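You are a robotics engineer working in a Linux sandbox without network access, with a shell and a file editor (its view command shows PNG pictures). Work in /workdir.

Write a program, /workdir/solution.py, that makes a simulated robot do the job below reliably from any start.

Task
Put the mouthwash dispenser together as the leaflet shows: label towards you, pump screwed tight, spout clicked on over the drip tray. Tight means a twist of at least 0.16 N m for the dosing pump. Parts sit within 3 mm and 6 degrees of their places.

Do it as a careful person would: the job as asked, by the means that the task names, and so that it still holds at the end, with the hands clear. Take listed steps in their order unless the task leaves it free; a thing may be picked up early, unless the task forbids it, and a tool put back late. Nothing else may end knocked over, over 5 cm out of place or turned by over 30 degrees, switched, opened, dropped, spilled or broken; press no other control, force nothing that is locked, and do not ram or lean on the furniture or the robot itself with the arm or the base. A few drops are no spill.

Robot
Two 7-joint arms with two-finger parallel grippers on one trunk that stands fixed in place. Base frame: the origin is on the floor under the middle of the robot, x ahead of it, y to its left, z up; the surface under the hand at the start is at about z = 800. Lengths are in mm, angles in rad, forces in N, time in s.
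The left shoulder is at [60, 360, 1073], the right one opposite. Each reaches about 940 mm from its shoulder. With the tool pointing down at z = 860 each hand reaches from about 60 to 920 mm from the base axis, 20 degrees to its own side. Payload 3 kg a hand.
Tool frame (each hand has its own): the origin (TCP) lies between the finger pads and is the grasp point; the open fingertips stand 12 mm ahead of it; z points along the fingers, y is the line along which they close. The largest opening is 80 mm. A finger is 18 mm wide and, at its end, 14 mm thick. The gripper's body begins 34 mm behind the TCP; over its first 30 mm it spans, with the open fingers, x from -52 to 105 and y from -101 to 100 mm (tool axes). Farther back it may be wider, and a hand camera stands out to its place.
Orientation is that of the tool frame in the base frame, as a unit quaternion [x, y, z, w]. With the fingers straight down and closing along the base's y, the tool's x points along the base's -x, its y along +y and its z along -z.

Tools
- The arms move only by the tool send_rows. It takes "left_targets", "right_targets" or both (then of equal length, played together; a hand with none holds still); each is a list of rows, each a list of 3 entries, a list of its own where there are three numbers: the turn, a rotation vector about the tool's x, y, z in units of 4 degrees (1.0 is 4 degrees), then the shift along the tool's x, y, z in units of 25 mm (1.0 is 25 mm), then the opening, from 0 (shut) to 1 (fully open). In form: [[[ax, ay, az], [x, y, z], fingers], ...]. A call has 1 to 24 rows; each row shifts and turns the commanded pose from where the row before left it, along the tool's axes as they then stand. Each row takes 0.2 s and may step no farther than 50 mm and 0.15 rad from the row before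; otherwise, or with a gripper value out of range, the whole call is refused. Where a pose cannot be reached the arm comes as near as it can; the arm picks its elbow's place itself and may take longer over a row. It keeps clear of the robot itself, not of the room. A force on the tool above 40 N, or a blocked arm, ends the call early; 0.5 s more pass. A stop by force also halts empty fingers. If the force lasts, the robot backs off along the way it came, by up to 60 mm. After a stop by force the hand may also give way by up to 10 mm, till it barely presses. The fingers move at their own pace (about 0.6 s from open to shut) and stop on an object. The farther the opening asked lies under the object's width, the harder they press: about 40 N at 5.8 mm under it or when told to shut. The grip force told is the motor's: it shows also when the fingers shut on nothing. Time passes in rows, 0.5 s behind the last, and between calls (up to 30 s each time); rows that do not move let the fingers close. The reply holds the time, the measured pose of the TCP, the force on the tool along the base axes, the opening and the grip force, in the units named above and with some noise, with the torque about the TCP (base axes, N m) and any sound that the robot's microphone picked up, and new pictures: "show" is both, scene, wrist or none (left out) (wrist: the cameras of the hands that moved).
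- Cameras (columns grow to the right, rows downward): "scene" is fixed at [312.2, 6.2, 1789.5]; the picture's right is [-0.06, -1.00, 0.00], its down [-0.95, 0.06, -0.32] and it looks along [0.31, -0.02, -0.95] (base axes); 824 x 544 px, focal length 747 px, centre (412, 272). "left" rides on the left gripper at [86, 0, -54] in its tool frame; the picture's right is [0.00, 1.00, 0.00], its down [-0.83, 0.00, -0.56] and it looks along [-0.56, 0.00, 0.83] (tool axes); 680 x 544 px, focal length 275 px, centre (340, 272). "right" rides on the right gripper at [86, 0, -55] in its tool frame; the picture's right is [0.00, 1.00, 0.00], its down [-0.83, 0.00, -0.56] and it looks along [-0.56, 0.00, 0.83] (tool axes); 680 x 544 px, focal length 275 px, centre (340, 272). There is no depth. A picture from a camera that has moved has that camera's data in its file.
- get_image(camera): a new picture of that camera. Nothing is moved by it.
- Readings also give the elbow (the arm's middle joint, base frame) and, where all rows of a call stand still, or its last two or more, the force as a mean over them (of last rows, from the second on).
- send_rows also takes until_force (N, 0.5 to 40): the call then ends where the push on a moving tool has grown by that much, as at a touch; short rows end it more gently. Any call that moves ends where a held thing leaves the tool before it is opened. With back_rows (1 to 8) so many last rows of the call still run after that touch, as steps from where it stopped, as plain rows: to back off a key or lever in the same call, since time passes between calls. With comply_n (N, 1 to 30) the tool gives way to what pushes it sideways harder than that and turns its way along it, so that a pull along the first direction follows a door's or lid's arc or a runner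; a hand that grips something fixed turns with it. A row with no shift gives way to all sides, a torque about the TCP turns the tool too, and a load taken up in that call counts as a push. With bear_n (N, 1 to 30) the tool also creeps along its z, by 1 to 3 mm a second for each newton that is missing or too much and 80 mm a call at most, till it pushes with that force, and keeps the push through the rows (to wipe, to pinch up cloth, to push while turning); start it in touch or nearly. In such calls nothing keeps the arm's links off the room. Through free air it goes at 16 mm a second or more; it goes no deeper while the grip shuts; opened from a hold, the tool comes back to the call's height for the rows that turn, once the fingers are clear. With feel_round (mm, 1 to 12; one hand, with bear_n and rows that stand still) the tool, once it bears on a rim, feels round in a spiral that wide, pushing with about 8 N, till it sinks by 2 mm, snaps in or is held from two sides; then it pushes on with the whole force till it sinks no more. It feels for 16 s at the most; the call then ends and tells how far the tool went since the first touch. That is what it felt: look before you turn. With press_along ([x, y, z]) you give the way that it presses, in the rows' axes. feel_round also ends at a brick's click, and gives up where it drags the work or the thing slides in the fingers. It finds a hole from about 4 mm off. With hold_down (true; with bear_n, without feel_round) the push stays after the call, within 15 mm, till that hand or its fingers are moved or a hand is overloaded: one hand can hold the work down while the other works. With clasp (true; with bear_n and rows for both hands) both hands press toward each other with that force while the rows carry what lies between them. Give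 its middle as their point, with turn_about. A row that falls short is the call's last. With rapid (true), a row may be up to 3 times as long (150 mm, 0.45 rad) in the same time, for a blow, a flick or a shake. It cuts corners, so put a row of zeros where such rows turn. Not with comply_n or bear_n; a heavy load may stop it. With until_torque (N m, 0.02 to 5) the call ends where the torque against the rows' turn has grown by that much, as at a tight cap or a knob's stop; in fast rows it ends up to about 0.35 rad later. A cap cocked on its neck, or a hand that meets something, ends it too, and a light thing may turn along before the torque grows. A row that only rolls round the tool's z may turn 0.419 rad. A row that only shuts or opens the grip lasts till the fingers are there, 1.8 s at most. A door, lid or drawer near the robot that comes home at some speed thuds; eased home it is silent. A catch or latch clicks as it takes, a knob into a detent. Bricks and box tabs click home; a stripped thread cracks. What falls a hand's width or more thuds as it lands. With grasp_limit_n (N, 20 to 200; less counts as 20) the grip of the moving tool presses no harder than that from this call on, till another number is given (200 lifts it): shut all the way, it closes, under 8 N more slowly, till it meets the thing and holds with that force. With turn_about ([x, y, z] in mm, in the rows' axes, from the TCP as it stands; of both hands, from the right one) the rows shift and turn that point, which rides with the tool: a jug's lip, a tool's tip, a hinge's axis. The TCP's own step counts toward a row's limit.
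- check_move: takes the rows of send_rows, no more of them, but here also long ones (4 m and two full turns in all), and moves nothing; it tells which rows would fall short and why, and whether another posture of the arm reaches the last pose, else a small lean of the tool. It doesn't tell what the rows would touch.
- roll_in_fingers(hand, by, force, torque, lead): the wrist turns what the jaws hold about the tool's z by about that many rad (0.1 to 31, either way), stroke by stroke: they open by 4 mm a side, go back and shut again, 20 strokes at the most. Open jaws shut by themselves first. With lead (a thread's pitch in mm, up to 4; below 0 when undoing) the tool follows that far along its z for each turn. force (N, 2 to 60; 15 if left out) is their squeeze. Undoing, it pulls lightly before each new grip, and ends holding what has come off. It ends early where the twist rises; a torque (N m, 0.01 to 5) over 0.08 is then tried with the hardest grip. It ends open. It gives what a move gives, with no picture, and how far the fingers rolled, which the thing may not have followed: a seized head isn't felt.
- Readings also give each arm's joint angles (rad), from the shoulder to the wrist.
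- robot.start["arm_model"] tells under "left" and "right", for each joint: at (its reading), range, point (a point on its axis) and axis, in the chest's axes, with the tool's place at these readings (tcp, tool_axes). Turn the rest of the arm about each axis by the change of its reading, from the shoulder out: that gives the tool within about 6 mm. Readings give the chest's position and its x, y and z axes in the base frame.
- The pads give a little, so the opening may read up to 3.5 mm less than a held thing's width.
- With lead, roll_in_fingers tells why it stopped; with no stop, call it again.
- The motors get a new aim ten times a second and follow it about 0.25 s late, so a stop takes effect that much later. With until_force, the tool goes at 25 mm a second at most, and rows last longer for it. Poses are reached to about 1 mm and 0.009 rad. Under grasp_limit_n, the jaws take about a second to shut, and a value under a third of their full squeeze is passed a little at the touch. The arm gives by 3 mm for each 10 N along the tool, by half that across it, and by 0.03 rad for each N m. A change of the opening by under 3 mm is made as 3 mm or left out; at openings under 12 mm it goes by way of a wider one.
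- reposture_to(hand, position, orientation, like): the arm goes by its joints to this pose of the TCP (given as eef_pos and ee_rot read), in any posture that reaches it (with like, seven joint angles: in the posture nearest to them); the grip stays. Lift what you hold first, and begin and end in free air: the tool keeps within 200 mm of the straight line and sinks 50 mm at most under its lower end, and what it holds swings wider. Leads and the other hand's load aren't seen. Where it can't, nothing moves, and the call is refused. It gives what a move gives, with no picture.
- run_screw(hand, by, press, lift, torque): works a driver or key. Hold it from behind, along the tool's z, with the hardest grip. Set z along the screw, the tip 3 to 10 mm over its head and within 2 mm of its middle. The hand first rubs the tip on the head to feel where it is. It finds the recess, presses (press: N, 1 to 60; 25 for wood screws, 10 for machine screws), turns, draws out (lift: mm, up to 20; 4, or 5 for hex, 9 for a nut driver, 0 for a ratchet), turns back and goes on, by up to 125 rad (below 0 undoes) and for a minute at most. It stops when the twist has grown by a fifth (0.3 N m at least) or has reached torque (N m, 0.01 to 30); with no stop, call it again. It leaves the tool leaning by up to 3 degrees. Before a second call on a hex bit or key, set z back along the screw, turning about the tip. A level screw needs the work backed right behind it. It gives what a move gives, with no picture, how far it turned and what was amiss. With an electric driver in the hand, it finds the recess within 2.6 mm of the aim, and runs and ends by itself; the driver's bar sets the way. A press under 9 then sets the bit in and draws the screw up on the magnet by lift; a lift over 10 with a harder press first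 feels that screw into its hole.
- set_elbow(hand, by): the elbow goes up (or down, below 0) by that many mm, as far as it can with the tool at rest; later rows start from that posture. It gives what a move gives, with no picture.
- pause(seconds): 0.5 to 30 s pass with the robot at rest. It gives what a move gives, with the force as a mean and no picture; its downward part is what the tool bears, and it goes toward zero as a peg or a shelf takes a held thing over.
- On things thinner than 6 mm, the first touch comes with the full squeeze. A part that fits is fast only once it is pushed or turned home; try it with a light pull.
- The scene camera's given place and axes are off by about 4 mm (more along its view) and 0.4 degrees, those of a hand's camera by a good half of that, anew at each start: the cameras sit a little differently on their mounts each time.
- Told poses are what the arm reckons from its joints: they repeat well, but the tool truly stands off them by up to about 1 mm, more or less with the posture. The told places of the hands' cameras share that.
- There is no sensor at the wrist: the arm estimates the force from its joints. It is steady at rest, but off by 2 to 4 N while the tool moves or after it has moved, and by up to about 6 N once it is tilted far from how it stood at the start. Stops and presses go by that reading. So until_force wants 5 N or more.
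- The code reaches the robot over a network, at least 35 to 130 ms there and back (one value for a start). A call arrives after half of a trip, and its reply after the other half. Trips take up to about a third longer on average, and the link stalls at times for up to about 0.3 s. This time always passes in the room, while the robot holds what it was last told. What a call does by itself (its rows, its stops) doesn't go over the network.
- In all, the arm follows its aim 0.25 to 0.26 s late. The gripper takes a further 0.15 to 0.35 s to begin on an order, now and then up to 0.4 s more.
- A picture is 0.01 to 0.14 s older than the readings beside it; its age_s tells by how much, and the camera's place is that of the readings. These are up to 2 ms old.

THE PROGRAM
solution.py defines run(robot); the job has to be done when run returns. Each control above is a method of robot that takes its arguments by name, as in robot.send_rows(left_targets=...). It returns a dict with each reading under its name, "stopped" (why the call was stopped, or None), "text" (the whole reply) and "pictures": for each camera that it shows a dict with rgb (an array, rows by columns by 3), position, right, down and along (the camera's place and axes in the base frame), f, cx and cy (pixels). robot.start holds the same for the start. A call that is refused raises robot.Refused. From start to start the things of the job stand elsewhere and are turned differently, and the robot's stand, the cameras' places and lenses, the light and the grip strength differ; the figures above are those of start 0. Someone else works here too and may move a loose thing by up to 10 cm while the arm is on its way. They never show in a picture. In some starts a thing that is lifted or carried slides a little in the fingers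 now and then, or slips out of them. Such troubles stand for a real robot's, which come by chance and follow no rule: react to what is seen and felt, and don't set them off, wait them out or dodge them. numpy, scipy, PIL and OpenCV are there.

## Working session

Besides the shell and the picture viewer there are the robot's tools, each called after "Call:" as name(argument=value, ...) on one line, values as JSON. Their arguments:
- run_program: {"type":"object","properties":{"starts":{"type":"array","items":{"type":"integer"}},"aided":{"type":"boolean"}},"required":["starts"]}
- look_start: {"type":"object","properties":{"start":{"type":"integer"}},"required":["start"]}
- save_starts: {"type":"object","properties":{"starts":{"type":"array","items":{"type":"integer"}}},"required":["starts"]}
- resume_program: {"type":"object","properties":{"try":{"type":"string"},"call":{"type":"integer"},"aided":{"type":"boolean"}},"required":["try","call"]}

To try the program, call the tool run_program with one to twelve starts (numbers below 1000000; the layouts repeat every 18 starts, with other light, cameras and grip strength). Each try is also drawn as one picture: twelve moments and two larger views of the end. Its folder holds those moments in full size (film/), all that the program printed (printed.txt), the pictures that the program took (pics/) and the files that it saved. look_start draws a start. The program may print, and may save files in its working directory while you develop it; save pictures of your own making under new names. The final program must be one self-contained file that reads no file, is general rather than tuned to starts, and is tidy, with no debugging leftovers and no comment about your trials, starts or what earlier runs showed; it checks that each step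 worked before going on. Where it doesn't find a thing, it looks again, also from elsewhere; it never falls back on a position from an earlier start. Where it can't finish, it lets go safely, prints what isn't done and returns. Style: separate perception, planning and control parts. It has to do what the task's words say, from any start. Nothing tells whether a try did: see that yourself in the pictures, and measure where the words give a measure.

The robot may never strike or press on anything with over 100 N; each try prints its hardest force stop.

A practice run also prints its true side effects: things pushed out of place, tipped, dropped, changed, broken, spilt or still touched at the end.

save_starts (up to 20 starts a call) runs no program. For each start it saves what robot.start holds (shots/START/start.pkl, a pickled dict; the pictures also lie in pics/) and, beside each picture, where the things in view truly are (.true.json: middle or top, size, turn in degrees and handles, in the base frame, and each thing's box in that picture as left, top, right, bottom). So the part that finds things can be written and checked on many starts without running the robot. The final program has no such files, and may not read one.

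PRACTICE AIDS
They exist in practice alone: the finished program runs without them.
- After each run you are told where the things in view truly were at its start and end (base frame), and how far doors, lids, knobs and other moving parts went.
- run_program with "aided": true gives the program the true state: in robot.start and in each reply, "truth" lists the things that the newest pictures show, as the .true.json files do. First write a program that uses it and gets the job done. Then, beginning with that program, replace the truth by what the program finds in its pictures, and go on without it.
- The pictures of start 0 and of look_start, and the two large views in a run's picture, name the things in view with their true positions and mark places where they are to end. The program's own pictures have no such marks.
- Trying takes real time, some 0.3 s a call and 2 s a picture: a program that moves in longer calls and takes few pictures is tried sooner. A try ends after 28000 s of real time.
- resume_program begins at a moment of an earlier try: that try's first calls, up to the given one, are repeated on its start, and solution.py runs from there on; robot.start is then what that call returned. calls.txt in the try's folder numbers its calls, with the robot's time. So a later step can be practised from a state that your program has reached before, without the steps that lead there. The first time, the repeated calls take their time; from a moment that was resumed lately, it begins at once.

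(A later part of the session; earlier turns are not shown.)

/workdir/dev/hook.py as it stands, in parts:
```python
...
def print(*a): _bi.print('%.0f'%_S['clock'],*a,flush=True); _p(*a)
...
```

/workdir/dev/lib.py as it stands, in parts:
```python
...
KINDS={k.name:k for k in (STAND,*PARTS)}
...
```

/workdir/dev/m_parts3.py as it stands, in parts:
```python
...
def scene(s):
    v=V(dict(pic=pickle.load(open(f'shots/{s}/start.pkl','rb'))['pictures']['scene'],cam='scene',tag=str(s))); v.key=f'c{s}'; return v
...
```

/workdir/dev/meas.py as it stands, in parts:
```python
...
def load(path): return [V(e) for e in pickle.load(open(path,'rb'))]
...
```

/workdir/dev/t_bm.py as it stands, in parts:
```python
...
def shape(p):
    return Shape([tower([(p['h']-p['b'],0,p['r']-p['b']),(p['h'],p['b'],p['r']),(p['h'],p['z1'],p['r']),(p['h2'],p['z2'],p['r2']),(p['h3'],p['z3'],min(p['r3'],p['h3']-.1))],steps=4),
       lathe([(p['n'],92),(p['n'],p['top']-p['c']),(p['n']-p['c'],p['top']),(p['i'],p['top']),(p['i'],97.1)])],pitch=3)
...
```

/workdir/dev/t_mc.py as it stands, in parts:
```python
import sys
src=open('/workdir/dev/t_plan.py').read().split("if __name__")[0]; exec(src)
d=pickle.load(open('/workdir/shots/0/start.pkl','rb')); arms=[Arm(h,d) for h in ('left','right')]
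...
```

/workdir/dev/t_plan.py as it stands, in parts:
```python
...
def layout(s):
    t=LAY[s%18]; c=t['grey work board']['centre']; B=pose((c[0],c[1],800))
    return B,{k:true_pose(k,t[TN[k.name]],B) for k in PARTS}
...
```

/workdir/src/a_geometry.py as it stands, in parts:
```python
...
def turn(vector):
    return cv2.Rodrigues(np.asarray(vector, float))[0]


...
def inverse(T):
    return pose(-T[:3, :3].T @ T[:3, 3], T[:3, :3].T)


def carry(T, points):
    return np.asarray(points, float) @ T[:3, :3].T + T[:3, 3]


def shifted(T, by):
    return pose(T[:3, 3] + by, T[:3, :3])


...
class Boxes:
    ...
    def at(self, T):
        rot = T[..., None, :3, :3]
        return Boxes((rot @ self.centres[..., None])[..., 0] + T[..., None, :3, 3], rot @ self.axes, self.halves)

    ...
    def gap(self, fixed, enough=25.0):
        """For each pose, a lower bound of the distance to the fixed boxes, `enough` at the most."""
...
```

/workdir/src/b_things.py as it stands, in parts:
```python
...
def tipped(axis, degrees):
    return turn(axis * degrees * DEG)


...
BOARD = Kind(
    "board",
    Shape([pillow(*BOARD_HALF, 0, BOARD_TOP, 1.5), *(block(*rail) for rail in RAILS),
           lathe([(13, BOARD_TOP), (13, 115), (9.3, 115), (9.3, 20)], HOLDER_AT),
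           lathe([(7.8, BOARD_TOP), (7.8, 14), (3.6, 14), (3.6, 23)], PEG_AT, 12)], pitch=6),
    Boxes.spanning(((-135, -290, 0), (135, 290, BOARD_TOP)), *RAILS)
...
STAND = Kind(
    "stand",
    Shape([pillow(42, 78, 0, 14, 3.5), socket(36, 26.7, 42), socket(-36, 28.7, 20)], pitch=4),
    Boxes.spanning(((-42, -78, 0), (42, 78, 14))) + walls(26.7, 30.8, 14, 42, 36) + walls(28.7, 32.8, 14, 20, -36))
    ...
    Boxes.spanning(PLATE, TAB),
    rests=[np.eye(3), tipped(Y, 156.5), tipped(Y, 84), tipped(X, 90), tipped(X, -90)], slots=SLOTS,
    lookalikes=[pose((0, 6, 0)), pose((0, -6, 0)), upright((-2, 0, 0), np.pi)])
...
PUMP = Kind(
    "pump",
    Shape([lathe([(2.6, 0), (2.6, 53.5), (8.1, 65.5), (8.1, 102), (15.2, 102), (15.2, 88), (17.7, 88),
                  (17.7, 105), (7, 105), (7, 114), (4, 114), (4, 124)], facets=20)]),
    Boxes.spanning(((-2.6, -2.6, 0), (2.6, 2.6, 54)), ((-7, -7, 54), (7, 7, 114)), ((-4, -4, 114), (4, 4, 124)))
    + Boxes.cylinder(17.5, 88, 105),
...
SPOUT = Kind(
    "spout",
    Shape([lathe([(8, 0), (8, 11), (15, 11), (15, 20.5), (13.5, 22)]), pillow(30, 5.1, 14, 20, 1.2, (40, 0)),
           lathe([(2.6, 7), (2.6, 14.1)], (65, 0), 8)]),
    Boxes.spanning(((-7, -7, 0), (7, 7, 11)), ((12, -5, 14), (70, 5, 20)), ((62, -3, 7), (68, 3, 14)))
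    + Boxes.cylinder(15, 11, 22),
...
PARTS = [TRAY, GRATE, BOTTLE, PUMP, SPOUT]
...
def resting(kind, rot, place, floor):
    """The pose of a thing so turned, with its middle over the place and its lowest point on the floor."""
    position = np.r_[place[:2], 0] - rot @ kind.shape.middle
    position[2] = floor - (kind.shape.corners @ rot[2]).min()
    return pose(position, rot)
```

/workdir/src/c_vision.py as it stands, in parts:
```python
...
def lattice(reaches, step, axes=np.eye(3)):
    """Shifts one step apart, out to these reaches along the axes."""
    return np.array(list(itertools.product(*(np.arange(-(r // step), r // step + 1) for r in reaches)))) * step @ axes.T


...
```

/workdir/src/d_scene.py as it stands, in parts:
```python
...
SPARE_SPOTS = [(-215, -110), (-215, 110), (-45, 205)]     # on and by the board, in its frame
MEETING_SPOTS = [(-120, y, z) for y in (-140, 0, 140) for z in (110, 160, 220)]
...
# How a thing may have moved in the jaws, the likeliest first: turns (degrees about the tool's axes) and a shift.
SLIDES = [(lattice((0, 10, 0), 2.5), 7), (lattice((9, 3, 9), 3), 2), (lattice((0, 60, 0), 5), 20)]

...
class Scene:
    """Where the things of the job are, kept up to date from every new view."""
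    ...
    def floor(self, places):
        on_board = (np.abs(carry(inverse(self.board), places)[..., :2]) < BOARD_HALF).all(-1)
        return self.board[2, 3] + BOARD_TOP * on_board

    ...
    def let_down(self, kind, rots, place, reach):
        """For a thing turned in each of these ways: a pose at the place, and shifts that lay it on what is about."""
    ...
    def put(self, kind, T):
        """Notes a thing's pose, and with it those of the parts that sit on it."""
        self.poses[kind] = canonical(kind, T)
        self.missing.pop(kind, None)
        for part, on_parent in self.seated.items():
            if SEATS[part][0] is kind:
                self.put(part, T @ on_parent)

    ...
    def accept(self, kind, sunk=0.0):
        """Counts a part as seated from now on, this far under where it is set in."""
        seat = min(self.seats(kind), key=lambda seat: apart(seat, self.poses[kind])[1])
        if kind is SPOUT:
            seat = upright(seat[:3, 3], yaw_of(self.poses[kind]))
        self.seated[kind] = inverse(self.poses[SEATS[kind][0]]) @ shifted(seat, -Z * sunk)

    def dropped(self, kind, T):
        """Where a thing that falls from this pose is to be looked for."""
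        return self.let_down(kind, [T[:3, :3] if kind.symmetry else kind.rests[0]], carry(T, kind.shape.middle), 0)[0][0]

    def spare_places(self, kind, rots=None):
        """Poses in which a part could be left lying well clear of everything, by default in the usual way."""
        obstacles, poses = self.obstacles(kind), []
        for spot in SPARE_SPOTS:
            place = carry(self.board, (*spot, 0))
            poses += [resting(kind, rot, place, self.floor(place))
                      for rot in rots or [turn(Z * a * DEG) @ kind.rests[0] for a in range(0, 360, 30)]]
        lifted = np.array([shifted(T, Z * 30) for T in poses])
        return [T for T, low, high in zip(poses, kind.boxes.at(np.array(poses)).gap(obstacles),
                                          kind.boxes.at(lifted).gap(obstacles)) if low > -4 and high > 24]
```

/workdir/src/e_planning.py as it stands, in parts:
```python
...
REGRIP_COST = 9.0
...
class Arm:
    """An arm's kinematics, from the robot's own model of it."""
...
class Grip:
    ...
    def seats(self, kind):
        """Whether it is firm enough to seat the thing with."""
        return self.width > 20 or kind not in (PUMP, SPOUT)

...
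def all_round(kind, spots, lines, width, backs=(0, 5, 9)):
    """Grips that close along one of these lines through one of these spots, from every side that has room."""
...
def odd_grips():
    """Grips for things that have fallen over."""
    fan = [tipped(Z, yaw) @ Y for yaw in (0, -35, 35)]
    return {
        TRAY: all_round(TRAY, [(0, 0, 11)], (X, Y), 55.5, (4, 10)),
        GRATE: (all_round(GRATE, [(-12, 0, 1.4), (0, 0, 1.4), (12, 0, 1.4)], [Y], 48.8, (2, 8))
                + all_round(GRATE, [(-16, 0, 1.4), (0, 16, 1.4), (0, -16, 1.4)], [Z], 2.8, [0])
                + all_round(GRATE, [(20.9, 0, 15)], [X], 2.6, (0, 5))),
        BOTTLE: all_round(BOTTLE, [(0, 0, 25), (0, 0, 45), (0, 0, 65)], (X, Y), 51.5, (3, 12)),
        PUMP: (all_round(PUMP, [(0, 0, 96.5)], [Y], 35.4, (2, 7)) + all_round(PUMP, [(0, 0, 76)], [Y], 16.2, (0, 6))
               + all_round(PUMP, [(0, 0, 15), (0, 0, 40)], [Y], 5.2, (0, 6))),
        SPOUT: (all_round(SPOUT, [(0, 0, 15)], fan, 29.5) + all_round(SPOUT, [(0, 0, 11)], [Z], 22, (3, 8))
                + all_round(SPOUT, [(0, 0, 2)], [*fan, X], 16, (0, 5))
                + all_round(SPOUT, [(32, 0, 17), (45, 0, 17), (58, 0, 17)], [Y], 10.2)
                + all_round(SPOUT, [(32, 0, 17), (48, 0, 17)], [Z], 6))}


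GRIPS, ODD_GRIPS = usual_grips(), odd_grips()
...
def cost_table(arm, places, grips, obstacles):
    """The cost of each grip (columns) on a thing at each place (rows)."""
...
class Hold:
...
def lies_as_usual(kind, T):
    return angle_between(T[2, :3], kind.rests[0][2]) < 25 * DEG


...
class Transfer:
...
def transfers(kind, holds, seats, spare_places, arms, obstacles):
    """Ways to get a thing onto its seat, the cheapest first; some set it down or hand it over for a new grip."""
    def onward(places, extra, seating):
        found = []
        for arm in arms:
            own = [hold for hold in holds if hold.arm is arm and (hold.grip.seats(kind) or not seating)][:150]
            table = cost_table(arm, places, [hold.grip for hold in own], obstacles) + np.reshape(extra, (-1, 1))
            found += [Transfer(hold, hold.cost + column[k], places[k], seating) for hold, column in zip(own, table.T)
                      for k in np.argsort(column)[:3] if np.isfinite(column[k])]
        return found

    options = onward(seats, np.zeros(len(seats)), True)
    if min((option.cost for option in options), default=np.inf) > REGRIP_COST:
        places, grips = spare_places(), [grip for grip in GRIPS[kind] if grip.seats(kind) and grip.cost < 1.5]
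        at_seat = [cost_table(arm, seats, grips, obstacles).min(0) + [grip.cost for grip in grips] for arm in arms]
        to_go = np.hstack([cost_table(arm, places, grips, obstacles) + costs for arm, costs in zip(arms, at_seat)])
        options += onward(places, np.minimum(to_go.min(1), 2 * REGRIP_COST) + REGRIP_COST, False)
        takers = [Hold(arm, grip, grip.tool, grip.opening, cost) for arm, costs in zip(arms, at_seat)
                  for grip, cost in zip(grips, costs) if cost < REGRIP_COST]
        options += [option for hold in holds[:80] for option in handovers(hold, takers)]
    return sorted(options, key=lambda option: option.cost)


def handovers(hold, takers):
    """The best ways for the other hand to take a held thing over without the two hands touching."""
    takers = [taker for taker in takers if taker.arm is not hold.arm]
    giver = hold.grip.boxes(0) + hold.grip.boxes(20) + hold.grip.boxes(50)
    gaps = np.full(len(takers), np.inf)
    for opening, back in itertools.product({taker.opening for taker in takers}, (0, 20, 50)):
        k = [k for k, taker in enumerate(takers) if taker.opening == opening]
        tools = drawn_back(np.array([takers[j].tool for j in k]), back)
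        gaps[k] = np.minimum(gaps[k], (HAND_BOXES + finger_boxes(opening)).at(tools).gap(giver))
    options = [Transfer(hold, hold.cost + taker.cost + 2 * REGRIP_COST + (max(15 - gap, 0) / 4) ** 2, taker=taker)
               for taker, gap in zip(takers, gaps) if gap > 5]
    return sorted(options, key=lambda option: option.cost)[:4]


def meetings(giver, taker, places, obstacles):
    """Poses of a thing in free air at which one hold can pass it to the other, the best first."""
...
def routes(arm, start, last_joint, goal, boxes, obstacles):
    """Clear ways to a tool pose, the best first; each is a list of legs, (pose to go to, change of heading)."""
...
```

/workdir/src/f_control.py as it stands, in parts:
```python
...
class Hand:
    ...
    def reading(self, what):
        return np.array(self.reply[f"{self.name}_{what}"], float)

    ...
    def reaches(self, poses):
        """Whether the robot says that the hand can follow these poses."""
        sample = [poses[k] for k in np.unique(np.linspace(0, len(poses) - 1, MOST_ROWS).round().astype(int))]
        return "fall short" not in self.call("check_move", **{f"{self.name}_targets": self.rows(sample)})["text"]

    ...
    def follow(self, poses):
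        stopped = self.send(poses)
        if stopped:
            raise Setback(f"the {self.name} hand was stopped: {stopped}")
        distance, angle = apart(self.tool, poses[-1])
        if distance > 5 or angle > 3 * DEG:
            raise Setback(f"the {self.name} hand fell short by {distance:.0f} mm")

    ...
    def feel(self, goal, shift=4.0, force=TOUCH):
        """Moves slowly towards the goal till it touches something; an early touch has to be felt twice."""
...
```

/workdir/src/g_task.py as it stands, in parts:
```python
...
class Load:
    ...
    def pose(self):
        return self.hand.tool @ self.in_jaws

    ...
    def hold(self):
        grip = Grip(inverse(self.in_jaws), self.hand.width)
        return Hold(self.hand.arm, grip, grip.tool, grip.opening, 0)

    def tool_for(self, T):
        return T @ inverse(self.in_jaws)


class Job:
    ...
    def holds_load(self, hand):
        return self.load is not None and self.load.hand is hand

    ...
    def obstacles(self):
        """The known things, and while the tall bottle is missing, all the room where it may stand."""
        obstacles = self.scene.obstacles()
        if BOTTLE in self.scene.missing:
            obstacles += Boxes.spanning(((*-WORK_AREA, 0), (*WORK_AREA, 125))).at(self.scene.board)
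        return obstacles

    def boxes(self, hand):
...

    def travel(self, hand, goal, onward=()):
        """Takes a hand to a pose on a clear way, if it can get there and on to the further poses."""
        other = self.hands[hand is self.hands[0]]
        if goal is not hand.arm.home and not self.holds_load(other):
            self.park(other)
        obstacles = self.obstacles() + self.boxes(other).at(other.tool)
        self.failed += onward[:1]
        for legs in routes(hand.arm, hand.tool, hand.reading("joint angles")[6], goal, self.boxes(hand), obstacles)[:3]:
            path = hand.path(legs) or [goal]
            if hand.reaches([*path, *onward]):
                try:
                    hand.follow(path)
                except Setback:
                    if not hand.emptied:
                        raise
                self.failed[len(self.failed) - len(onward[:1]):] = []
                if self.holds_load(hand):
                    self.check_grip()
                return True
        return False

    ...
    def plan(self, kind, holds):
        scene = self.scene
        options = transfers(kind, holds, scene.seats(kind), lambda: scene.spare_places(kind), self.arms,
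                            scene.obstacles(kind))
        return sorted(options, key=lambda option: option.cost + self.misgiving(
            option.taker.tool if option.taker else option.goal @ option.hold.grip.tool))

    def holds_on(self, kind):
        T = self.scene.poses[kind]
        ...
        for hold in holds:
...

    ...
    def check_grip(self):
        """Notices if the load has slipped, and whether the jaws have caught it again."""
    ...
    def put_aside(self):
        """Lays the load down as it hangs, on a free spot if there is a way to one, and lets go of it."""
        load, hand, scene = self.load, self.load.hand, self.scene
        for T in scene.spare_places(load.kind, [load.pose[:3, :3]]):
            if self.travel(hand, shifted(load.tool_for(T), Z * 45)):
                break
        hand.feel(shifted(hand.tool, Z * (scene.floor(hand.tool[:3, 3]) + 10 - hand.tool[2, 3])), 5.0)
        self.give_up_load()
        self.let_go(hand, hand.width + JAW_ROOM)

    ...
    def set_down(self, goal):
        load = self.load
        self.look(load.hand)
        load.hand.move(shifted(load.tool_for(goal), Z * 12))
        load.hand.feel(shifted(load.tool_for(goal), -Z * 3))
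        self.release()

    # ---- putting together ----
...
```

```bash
        if _S['drop'] is None: _S['drop']=int(_S['rng'].integers(4,32))
        if _S['drop']<len(poses):
            n=_S['drop']; rows=h.rows(poses[:n+3]); rows=rows+[[[0,0,0],[0,0,0],0]]*(n+3-len(rows))
            for r in rows[n:]: r[2]=min(1,(h.width+14)/80)
            rows+=[[[0,0,0],[0,0,0],rows[-1][2]]]*2
            cut=max(0,len(rows)-24)
            for part in (rows[:cut],rows[cut:]):
                if part: h.reply=h.robot.send_rows(**{h.name+'_targets':part})
            _S['dropped'].append(job.load.kind); _S['drop']=None; h.emptied=True
            print('INJECTED drop of',job.load.kind.name,'at',h.tool[:3,3]); return 'injected'
        _S['drop']-=len(poses)
    return _send0(h,poses,**k)
Hand.send=_send
def _sent(h,r,*a,**k):
    _S['clock']=h.reply['clock']
    if r or 'heard' in h.reply: _p('   stop:',(r or '').split(': ')[-1][:45],h.reply.get('heard',''),h.tool[:3,3],'F',h.reading('ft_force'),'w',h.width)
_wrap(Hand,'send',_sent)
_wrap(Hand,'screw',lambda h,r,*a:_p('   screw',r,h.reply['stopped'],h.reply.get('fingers rolled'),h.tool[:3,3],h.reply.get('heard','')))
_wrap(Hand,'jaws',lambda h,r,o:o<80 and _p('   jaws %.0f -> %.1f'%(o,h.width)))
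_call0=Hand.call
def _call(h,c,**k):
    r=_call0(h,c,**k)
    if c=='check_move' and 'fall short' in r['text']: _p('   not reachable',h.name,r['text'][:230].replace('\n',' '))
    return r
Hand.call=_call
def _tool(T): return '%s head %.0f lean %.0f'%(T[:3,3],heading(T)/DEG,np.arccos(min(1,-T[2,2]))/DEG)
_observe0=Scene.observe
def _log(job,hand):
    sc=job.scene; v=hand.view(); _S['n']+=1; poses={k:T for k,T in sc.poses.items() if k is not BOARD}
    if job.load: poses[job.load.kind]=v.tool@job.load.in_jaws
    truth={t['name']:t for t in hand.reply.get('truth') or []}; out=[]
    im=np.ascontiguousarray((255*(v.rgb[...,::-1]/255.)**.7).astype(np.uint8))
    for k,T in poses.items():
        cov=[(j.shape,U) for j,U in poses.items() if j is not k and j not in sc.missing]+[(HOLDER,sc.board)]
        for q in v.edges(k.shape,T,cov).pixels: cv2.circle(im,(int(q[0]*16),int(q[1]*16)),8,(255,0,255) if k in sc.missing else (0,0,255),-1,cv2.LINE_AA,4)
        if np.linalg.norm(carry(T,k.shape.middle)-v.camera[:3,3])<220:
            a=agreement(k,T,[v],cov); t=truth.get(_TN[k.name])
            if a is not None: out.append('%s%s %.2f%s'%(k.name,'?'*(k in sc.missing),a,' %s'%(carry(T,k.shape.middle)-t['centre']) if t and k not in sc.seated else ''))
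    cv2.putText(im,str(_S['n']),(5,20),0,.7,(0,255,255),2); cv2.imwrite('dbg%03d.jpg'%_S['n'],im)
    _S['log'].append(dict(n=_S['n'],hand=hand.name,tcp=hand.reading('eef_pos'),width=hand.width,told=hand.lens.told,mount=hand.lens.mount,pic=hand.reply['pictures'][hand.name],poses={k.name:T for k,T in poses.items()},board=sc.board,truth=truth,load=job.load and job.load.kind.name,missing=[k.name for k in sc.missing],seated={k.name:T for k,T in sc.seated.items()}))
    if out or STAND in sc.poses: _p('  look',_S['n'],hand.name[0],_tool(hand.tool),'|',', '.join(out))
_look0=Job.look
def _look(job,hand):
    try: return _look0(job,hand)
    finally:
        if hand.name in (hand.reply.get('pictures') or {}): _log(job,hand)
Job.look=_look
_aside0=Job.put_aside
def _aside(job):
    if job.load.hand.name in (job.load.hand.reply.get('pictures') or {}): _log(job,job.load.hand)
    _p('PUT ASIDE'); _aside0(job)
Job.put_aside=_aside
_wrap(Job,'take',None,lambda j,k:_p('TAKE',k.name))
_wrap(Job,'seat',None,lambda j,g:_p('SEAT',j.load.kind.name))
_wrap(Job,'set_down',None,lambda j,g:_p('SET DOWN',j.load.kind.name,g[:3,3]))
_wrap(Job,'hand_over',None,lambda j,t:print('HAND OVER',j.load.kind.name,_tool(j.load.hand.tool),_tool(j.load.pose@t.tool)))
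for _n in ('tighten','click','inspect'): _wrap(Job,_n,None,lambda j,_n=_n:_p(_n.upper()))
_wrap(Scene,'find',lambda s,r,k:_p('  find',k.name,r,'%s tilt %.0f'%(carry(s.poses[k],k.shape.middle),tilt_of(s.poses[k])/DEG) if k in s.poses else '','%.0fs'%(_tm.process_time()-_S['t']),' '.join(_S['sg'])),lambda s,k:_S.update(t=_tm.process_time(),sg=[]))
_wrap(Scene,'sighting',lambda s,r,*a:_S['sg'].append('%.2f'%r.agreement))
_wrap(Scene,'off_seat',lambda s,r,k,T:r[0]<8 and _S.get('os')!=(k,'%.1f'%r[1]) and (_S.update(os=(k,'%.1f'%r[1])),_p('   off seat %s %.1f %.1f %.1f'%(k.name,r[0],r[1],r[2]/DEG))))
_wrap(Job,'__init__',lambda j,r,robot:_S.update(job=j,rng=np.random.default_rng(int(np.asarray(robot.start['pictures']['left']['rgb']).sum()))))
_run0=run
def run(robot):
    try: _run0(robot)
    finally: _pk.dump(_S['log'],open('log.pkl','wb')); print('real %.0f s'%(_tm.time()-_S['t0']))
_plan0=Job.plan
def _plan(job,kind,holds):
    r=_plan0(job,kind,holds)
    _p('   plan',kind.name,len(holds),'holds;',', '.join('%s%s %.1f(%.1f w%.0f)'%(o.hold.arm.hand[0],'S' if o.seating else 'H' if o.taker else 'p',o.cost,o.hold.cost,o.hold.grip.width) for o in r[:4]))
    return r
Job.plan=_plan
_wrap(Hand,'feel_round',lambda h,r,w:_p('   feel_round',h.tool[:3,3]))
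E
cat > dev/build.sh <<'E'
#!/bin/bash
cd /workdir; if [ "$1" = final ]; then cat src/*.py > solution.py; else cat src/*.py dev/hook.py | sed "s/__DROP__/'$1'/" > solution.py; fi; time python -c "import solution" && python -m pyflakes solution.py 2>/dev/null | head
E
dev/build.sh; python -c "
import solution as s
print({k.name:len(v) for k,v in s.GRIPS.items()},{k.name:len(v) for k,v in s.ODD_GRIPS.items()})"; cat dev/t_plan.py
```

```text
{'tray': 76, 'grate': 36, 'bottle': 88, 'pump': 218, 'spout': 194} {'tray': 192, 'grate': 380, 'bottle': 276, 'pump': 202, 'spout': 905}
exec(open('/workdir/dev/lib.py').read())
from scipy.optimize import linprog
def floor_at(B,p):
    q=carry(inverse(B),p); h=np.where((abs(q[...,:2])<BOARD_HALF).all(-1),9.,0.)
    for lo,hi in RAILS: h=np.where(((q[...,:2]>lo[:2])&(q[...,:2]<hi[:2])).all(-1),16.,h)
    return h+800
def true_pose(kind,t,B):
    c=np.array(t['centre'],float); yaw=t['yaw']*DEG; tl=t['tilt']*DEG
    if kind is PUMP: R=turn(Z*(yaw+np.pi))@turn(Y*tl)
    elif kind is SPOUT: R=turn(Z*yaw)@turn(Y*tl)
    else:
        R0=turn(Z*(yaw+np.pi/2)); best=None
        for a in np.arange(0,360,10)*DEG:
            R=turn(np.array([np.cos(a),np.sin(a),0])*tl)@R0; T=pose(c-R@kind.shape.middle,R)
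            P=carry(T,kind.shape.points); pen=np.maximum(floor_at(B,P)-P[:,2],0).max()+.3*abs(P[:,2].min()-t['foot_top_z'][0])
            if best is None or pen<best[0]: best=(pen,R)
        R=best[1]
    T=pose(c-R@kind.shape.middle,R); P=carry(T,kind.shape.points)
    return shifted(T,Z*max(0,(floor_at(B,P)-P[:,2]).max()))
def layout(s):
    t=LAY[s%18]; c=t['grey work board']['centre']; B=pose((c[0],c[1],800))
    return B,{k:true_pose(k,t[TN[k.name]],B) for k in PARTS}
if __name__=='__main__':
  d=pickle.load(open('/workdir/shots/0/start.pkl','rb')); arms=[Arm(h,d) for h in ('left','right')]
  for s in range(18):
    B,P=layout(s); P[STAND]=B@STAND_ON_BOARD; line=[]
    for kind in PARTS:
        t0=time.time()
        obs=(SURROUNDINGS+BOARD.boxes).at(B)
        for k,T in P.items():
            if k is not kind: obs=obs+k.boxes.at(T)
        base,off=SEATS[kind]; S=pose(carry(P[base],off))
        seats={TRAY:[S@upright((0,0,0),a*np.pi/2) for a in range(4)],PUMP:[S@upright((0,0,6),a*DEG) for a in range(0,360,20)],SPOUT:[S@upright((0,0,0),-np.pi/2)]}.get(kind,[S])
        def spare():
            return [resting(kind,turn(Z*a*DEG)@kind.rests[0],B[:3,3]+(-215,y,0),800) for y in (-100,100) for a in range(0,360,30)]
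        holds=holds_on(kind,P[kind],arms,obs)
        o=transfers(kind,holds,seats,spare,arms,obs)
        if o:
            b=o[0]; b.grip=b.hold.grip; b.arm=b.hold.arm; T=P[kind]@b.hold.tool; G=b.goal@b.grip.tool
            line.append(f"{kind.name} {len(holds)} {b.arm.hand[0]} {'' if b.seating else 'STAGE '}c{b.cost:.1f} l{np.degrees(np.arccos(-T[2,2])):.0f}/{np.degrees(np.arccos(-G[2,2]+0*1e-9) if G[2,2]>-1 else 0):.0f} w{b.grip.width:.0f} {time.time()-t0:.1f}s")
        else: line.append(f"{kind.name} {len(holds)} NONE")
        P[kind]=seats[0]
    print(s,' | '.join(line))
real	0m1.035s
user	0m0.954s
sys	0m0.134s
```

```bash
cd /workdir; python - <<'E'
def sub(path, old, new, count=1):
    s=open(path).read(); assert old in s, (path, old[:60]); open(path,'w').write(s.replace(old,new,count))
sub('src/g_task.py','''        self.failed += onward[:1]
        for legs in routes(hand.arm, hand.tool, hand.reading("joint angles")[6], goal, self.boxes(hand), obstacles)[:3]:
            path = hand.path(legs) or [goal]
            if hand.reaches([*path, *onward]):
                try:
                    hand.follow(path)
                except Setback:
                    if not hand.emptied:
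                        raise
                self.failed[len(self.failed) - len(onward[:1]):] = []
                if self.holds_load(hand):
                    self.check_grip()
                return True
''','''        self.failed.append([*onward, goal][0])
        for legs in routes(hand.arm, hand.tool, hand.reading("joint angles")[6], goal, self.boxes(hand), obstacles)[:3]:
            path = hand.path(legs) or [goal]
            if hand.reaches([*path, *onward]):
                hand.follow(path)
                self.failed.pop()
                return True
''')
E
cat > dev/t_odd.py <<'E'
import sys
exec(open('/workdir/dev/t_plan.py').read().split("if __name__")[0])
d=pickle.load(open('/workdir/shots/0/start.pkl','rb')); arms=[Arm(h,d) for h in ('left','right')]
import multiprocessing as mp, collections
def case(args):
    seed,kn,ri=args; kind=KINDS[kn]; rng=np.random.default_rng(seed); s=seed%18
    B,P=layout(s); sc=Scene(); sc.poses={BOARD:B,STAND:B@pose((-40,0,9)),**P}; sc.missing={}
    for k in PARTS[:PARTS.index(kind)]:
        sc.poses[k]=sc.seats(k)[0]; sc.accept(k,6*(k is PUMP)); sc.put(STAND,sc.poses[STAND])
    a,b=carry(P[kind],kind.shape.middle),sc.seats(kind)[0][:3,3]
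    for _ in range(200):
        c=a+rng.uniform(0,1)*(b-a)+rng.normal(0,30,3); R=turn(Z*rng.uniform(0,7))@kind.rests[ri]
        T=sc.dropped(kind,pose(c-R@kind.shape.middle,R)) if kind is not PUMP else sc.let_down(kind,[R],c,0)[0][0]
        Q=carry(T,kind.shape.points)
        if Q[:,2].min()<812 and (Q[:,2]-sc.floor(Q)).min()<1: break
    sc.put(kind,T); T=sc.poses[kind]; t0=time.time(); obs=sc.obstacles(kind)
    holds=holds_on(kind,T,arms,obs); o=transfers(kind,holds,sc.seats(kind),lambda:sc.spare_places(kind),arms,obs)
    r='nohold' if not holds else 'noway' if not o else 'seat' if o[0].seating else 'over' if o[0].taker else 'down'
    x=''
    if r=='over':
        m=meetings(o[0].hold,o[0].taker,carry(B,MEETING_SPOTS),obs); x='m%d'%len(m)
        if m: x+=' z%.0f leans %.0f %.0f'%(m[0][2,3],*[np.degrees(np.arccos(-(m[0]@h.tool)[2,2])) for h in (o[0].hold,o[0].taker)])
    return kn,ri,r,(carry(inverse(B),carry(T,kind.shape.middle))[:2].round(),len(holds),o and round(o[0].cost),o and o[0].hold.grip.width,x,round(time.time()-t0))
if __name__=='__main__':
    N=int(sys.argv[1]); names=sys.argv[2:] or [k.name for k in PARTS]
    with mp.Pool(2) as p: R=p.map(case,[(seed,kn,ri) for kn in names for ri in range(len(KINDS[kn].rests) if kn!='pump' else 1) for seed in range(N)],1)
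    G=collections.defaultdict(list)
    for kn,ri,r,x in R: G[kn,ri].append((r,x))
    for k,v in G.items():
        print(k,dict(collections.Counter(r for r,_ in v)),'maxt',max(x[-1] for _,x in v))
        for r,x in [e for e in v if e[0].startswith('no')][:4]+[e for e in v if e[0]=='over'][:2]: print('     ',r,*x)
E
export OMP_NUM_THREADS=1; time python dev/t_odd.py 12
```

```text
('tray', 0) {'seat': 12} maxt 0
('tray', 1) {'over': 12} maxt 2
      over [56. 11.] 27 22 55.5 m8 z959 leans 93 87 1
      over [ 17. 106.] 18 23 55.5 m8 z957 leans 96 79 1
('tray', 2) {'noway': 5, 'down': 2, 'seat': 1, 'over': 4} maxt 2
      noway [56. 11.] 20 [] []  1
      noway [ 17. 106.] 7 [] []  1
      noway [ 27. 199.] 16 [] []  1
      noway [ 69. 171.] 2 [] []  1
      over [-104.   16.] 42 25 55.5 m8 z901 leans 76 60 2
      over [-32. -90.] 24 29 55.5 m8 z951 leans 81 59 2
('grate', 0) {'seat': 12} maxt 0
('grate', 1) {'over': 12} maxt 2
      over [ -40. -123.] 66 22 48.8 m8 z909 leans 89 64 1
      over [ 53. -79.] 48 22 48.8 m8 z961 leans 78 72 1
('grate', 2) {'noway': 5, 'over': 7} maxt 1
      noway [ -40. -123.] 106 [] []  1
      noway [ 26. -73.] 1 [] []  1
      noway [ -18. -132.] 22 [] []  1
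      noway [-47. 146.] 76 [] []  1
      over [ 53. -79.] 38 23 48.8 m8 z905 leans 57 49 1
      over [-192.   52.] 141 23 48.8 m8 z907 leans 50 55 1
('grate', 3) {'noway': 11, 'down': 1} maxt 1
      noway [ -40. -123.] 26 [] []  1
      noway [ 53. -79.] 24 [] []  1
      noway [ 26. -73.] 6 [] []  1
      noway [-192.   52.] 50 [] []  1
('grate', 4) {'noway': 12} maxt 1
      noway [ -40. -123.] 21 [] []  0
      noway [ 53. -79.] 18 [] []  1
      noway [ 2. 77.] 7 [] []  1
      noway [-192.   52.] 50 [] []  1
('bottle', 0) {'seat': 12} maxt 0
('bottle', 1) {'seat': 5, 'down': 3, 'over': 4} maxt 2
      over [   4. -118.] 24 22 51.5 m8 z868 leans 49 41 2
      over [101. 110.] 30 22 51.5 m8 z871 leans 44 31 2
('pump', 0) {'nohold': 1, 'seat': 7, 'down': 4} maxt 2
      nohold [ 149. -300.] 0 [] []  2
('spout', 0) {'seat': 12} maxt 0
('spout', 1) {'over': 12} maxt 3
      over [  2. 104.] 10 30 29.5 m8 z910 leans 81 84 2
      over [38. 61.] 4 37 16 m8 z961 leans 66 100 3
('spout', 2) {'nohold': 11, 'seat': 1} maxt 5
      nohold [  2. 104.] 0 [] []  3
      nohold [38. 61.] 0 [] []  3
      nohold [  48. -170.] 0 [] []  2
      nohold [-28. 218.] 0 [] []  2
('spout', 3) {'nohold': 11, 'over': 1} maxt 3
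      nohold [  2. 104.] 0 [] []  2
      nohold [38. 61.] 0 [] []  3
      nohold [  48. -170.] 0 [] []  2
      nohold [-28. 218.] 0 [] []  2
      over [-133.  -90.] 84 32 6 m8 z898 leans 41 43 3
('spout', 4) {'noway': 7, 'over': 5} maxt 2
      noway [  2. 104.] 4 [] []  2
      noway [38. 61.] 6 [] []  2
      noway [  48. -170.] 14 [] []  2
      noway [-28. 218.] 39 [] []  1
      over [-80. 113.] 22 31 22 m8 z897 leans 44 68 2
      over [-133.  -90.] 40 25 6 m8 z939 leans 48 53 2
('spout', 5) {'noway': 7, 'over': 5} maxt 3
      noway [  2. 104.] 4 [] []  2
      noway [38. 61.] 4 [] []  2
      noway [  48. -170.] 10 [] []  2
      noway [-28. 218.] 39 [] []  2
      over [-80. 113.] 22 31 22 m8 z895 leans 53 59 3
      over [-133.  -90.] 41 24 6 m8 z893 leans 50 46 2
real	2m17.147s
user	4m24.658s
sys	0m5.247s
```

```bash
cd /workdir; python - <<'E'
def sub(path, old, new, count=1):
    s=open(path).read(); assert old in s, (path, old[:60]); open(path,'w').write(s.replace(old,new,count))
sub('src/b_things.py','tipped(Y, 156.5), tipped(Y, 84), tipped(X, 90), tipped(X, -90)]','tipped(Y, 156.5), tipped(Y, 96.5)]')
P='src/e_planning.py'
sub(P,'''                + all_round(SPOUT, [(32, 0, 17), (45, 0, 17), (58, 0, 17)], [Y], 10.2)
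                + all_round(SPOUT, [(32, 0, 17), (48, 0, 17)], [Z], 6))}''','''                + all_round(SPOUT, [(32, 0, 17), (45, 0, 17), (58, 0, 17)], [Y], 10.2)
                + all_round(SPOUT, [(32, 0, 17), (50, 0, 17)], [tipped(X, 58) @ Y, tipped(X, -58) @ Y], 8.8, (0, 5))
                + all_round(SPOUT, [(32, 0, 17), (50, 0, 17)], [Z], 6, (0, 5)))}''')
s=open(P).read()
a=s.index('    options = onward(seats,'); b=s.index('def handovers(')
s=s[:a]+'''    def best(options):
        return min((option.cost for option in options), default=np.inf)

    options = onward(seats, np.zeros(len(seats)), True)
    if best(options) > REGRIP_COST:
        places, grips = spare_places(kind.rests[:1]), GRIPS[kind]
        own = np.array([grip.cost + 2 * REGRIP_COST * (not grip.seats(kind)) for grip in grips])
        to_seat = [np.minimum(cost_table(arm, seats, grips, obstacles).min(0), 2 * REGRIP_COST) + own for arm in arms]
        good = np.flatnonzero(own < 1.5)
        to_go = np.hstack([cost_table(arm, places, [grips[k] for k in good], obstacles) + costs[good]
                           for arm, costs in zip(arms, to_seat)])
        options += onward(places, np.minimum(to_go.min(1), 2 * REGRIP_COST) + REGRIP_COST, False)
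        if best(options) > 2 * REGRIP_COST:
            takers = [Hold(arm, grip, grip.tool, grip.opening, cost)
                      for arm, costs in zip(arms, to_seat) for grip, cost in zip(grips, costs)]
            options += [option for hold in holds[:80] for option in handovers(hold, takers)]
    if not options:
        options = onward(spare_places(kind.rests[1:]), 0, False)
    return sorted(options, key=lambda option: option.cost)


'''+s[b:]
open(P,'w').write(s)
S='src/d_scene.py'
s=open(S).read(); a=s.index('    def spare_places(')
s=s[:a]+'''    def spare_places(self, kind, rests, yaws=range(0, 360, 30)):
        """Poses in which a part could be left lying in one of these ways, well clear of everything."""
        places, obstacles = carry(self.board, [(*spot, 0) for spot in SPARE_SPOTS]), self.obstacles(kind)
        poses = np.array([resting(kind, tipped(Z, yaw) @ rest, place, self.floor(place))
                          for place in places for rest in rests for yaw in yaws])
        low, high = (kind.boxes.at(pose(Z * rise) @ poses).gap(obstacles) for rise in (0, 30))
        return list(poses[(low > -4) & (high > 24)])
'''
open(S,'w').write(s)
sub(S,'''(lattice((0, 60, 0), 5), 20)]''','''(lattice((0, 60, 0), 5), 20),
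          (lattice((36, 24, 36), 12), 6)]''')
sub('src/g_task.py','lambda: scene.spare_places(kind), self.arms,\n                            scene.obstacles(kind))','lambda rests: scene.spare_places(kind, rests),\n                            self.arms, scene.obstacles(kind))')
sub('src/g_task.py','scene.spare_places(load.kind, [load.pose[:3, :3]])','scene.spare_places(load.kind, [load.pose[:3, :3]], [0])')
sub('src/g_task.py','''        load.hand.feel(shifted(load.tool_for(goal), -Z * 3))
''','''        load.hand.feel(shifted(load.tool_for(goal), -Z * 3))
        self.failed.append(load.tool_for(goal))
''')
sub('dev/t_odd.py','lambda:sc.spare_places(kind)','lambda r:sc.spare_places(kind,r)')
sub('dev/t_odd.py',"else 'down'","else 'down' if lies_as_usual(kind,o[0].goal) else 'odd'")
sub('dev/t_odd.py',"o and o[0].hold.grip.width,x","o and o[0].hold.grip.width,o and o[0].taker and o[0].taker.grip.width,x")
E
export OMP_NUM_THREADS=1; time python dev/t_odd.py 12 tray grate spout
```

```text
('tray', 0) {'seat': 12} maxt 0
('tray', 1) {'over': 12} maxt 2
      over [56. 11.] 27 22 55.5 55.5 m8 z959 leans 93 87 1
      over [ 17. 106.] 18 23 55.5 55.5 m8 z957 leans 96 79 1
('tray', 2) {'over': 8, 'down': 2, 'seat': 1, 'odd': 1} maxt 2
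      over [56. 11.] 20 32 55.5 3 m8 z904 leans 69 38 1
      over [ 17. 106.] 7 34 55.5 3 m8 z907 leans 57 49 1
('grate', 0) {'seat': 12} maxt 0
('grate', 1) {'over': 12} maxt 1
      over [ -40. -123.] 66 22 48.8 2.6 m8 z909 leans 89 64 1
      over [ 53. -79.] 48 22 48.8 2.6 m8 z961 leans 78 72 1
('grate', 2) {'over': 12} maxt 1
      over [ -40. -123.] 112 22 48.8 2.6 m8 z905 leans 59 46 1
      over [ 53. -79.] 46 22 48.8 2.6 m8 z905 leans 57 49 1
('spout', 0) {'seat': 12} maxt 0
('spout', 1) {'over': 12} maxt 3
      over [  2. 104.] 10 30 29.5 29.5 m8 z910 leans 81 84 2
      over [38. 61.] 4 37 16 29.5 m8 z961 leans 66 100 3
('spout', 2) {'nohold': 4, 'odd': 8} maxt 3
      nohold [  2. 104.] 0 [] [] []  3
      nohold [38. 61.] 0 [] [] []  2
      nohold [-80. 113.] 0 [] [] []  2
      nohold [ -54. -163.] 0 [] [] []  2
('spout', 3) {'nohold': 6, 'odd': 6} maxt 3
      nohold [  2. 104.] 0 [] [] []  2
      nohold [38. 61.] 0 [] [] []  3
      nohold [  48. -170.] 0 [] [] []  2
      nohold [-80. 113.] 0 [] [] []  3
('spout', 4) {'over': 12} maxt 3
      over [  2. 104.] 4 32 22 29.5 m8 z895 leans 62 55 2
      over [38. 61.] 4 38 22 29.5 m8 z895 leans 49 49 3
('spout', 5) {'over': 12} maxt 3
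      over [  2. 104.] 4 33 22 29.5 m8 z946 leans 50 64 2
      over [38. 61.] 4 53 22 10.2 m8 z891 leans 60 50 3
real	1m54.102s
user	3m40.509s
sys	0m3.050s
```

```bash
cd /workdir; dev/build.sh "tray grate bottle pump spout"
```

```text
real	0m0.652s
user	0m0.798s
sys	0m0.060s
```

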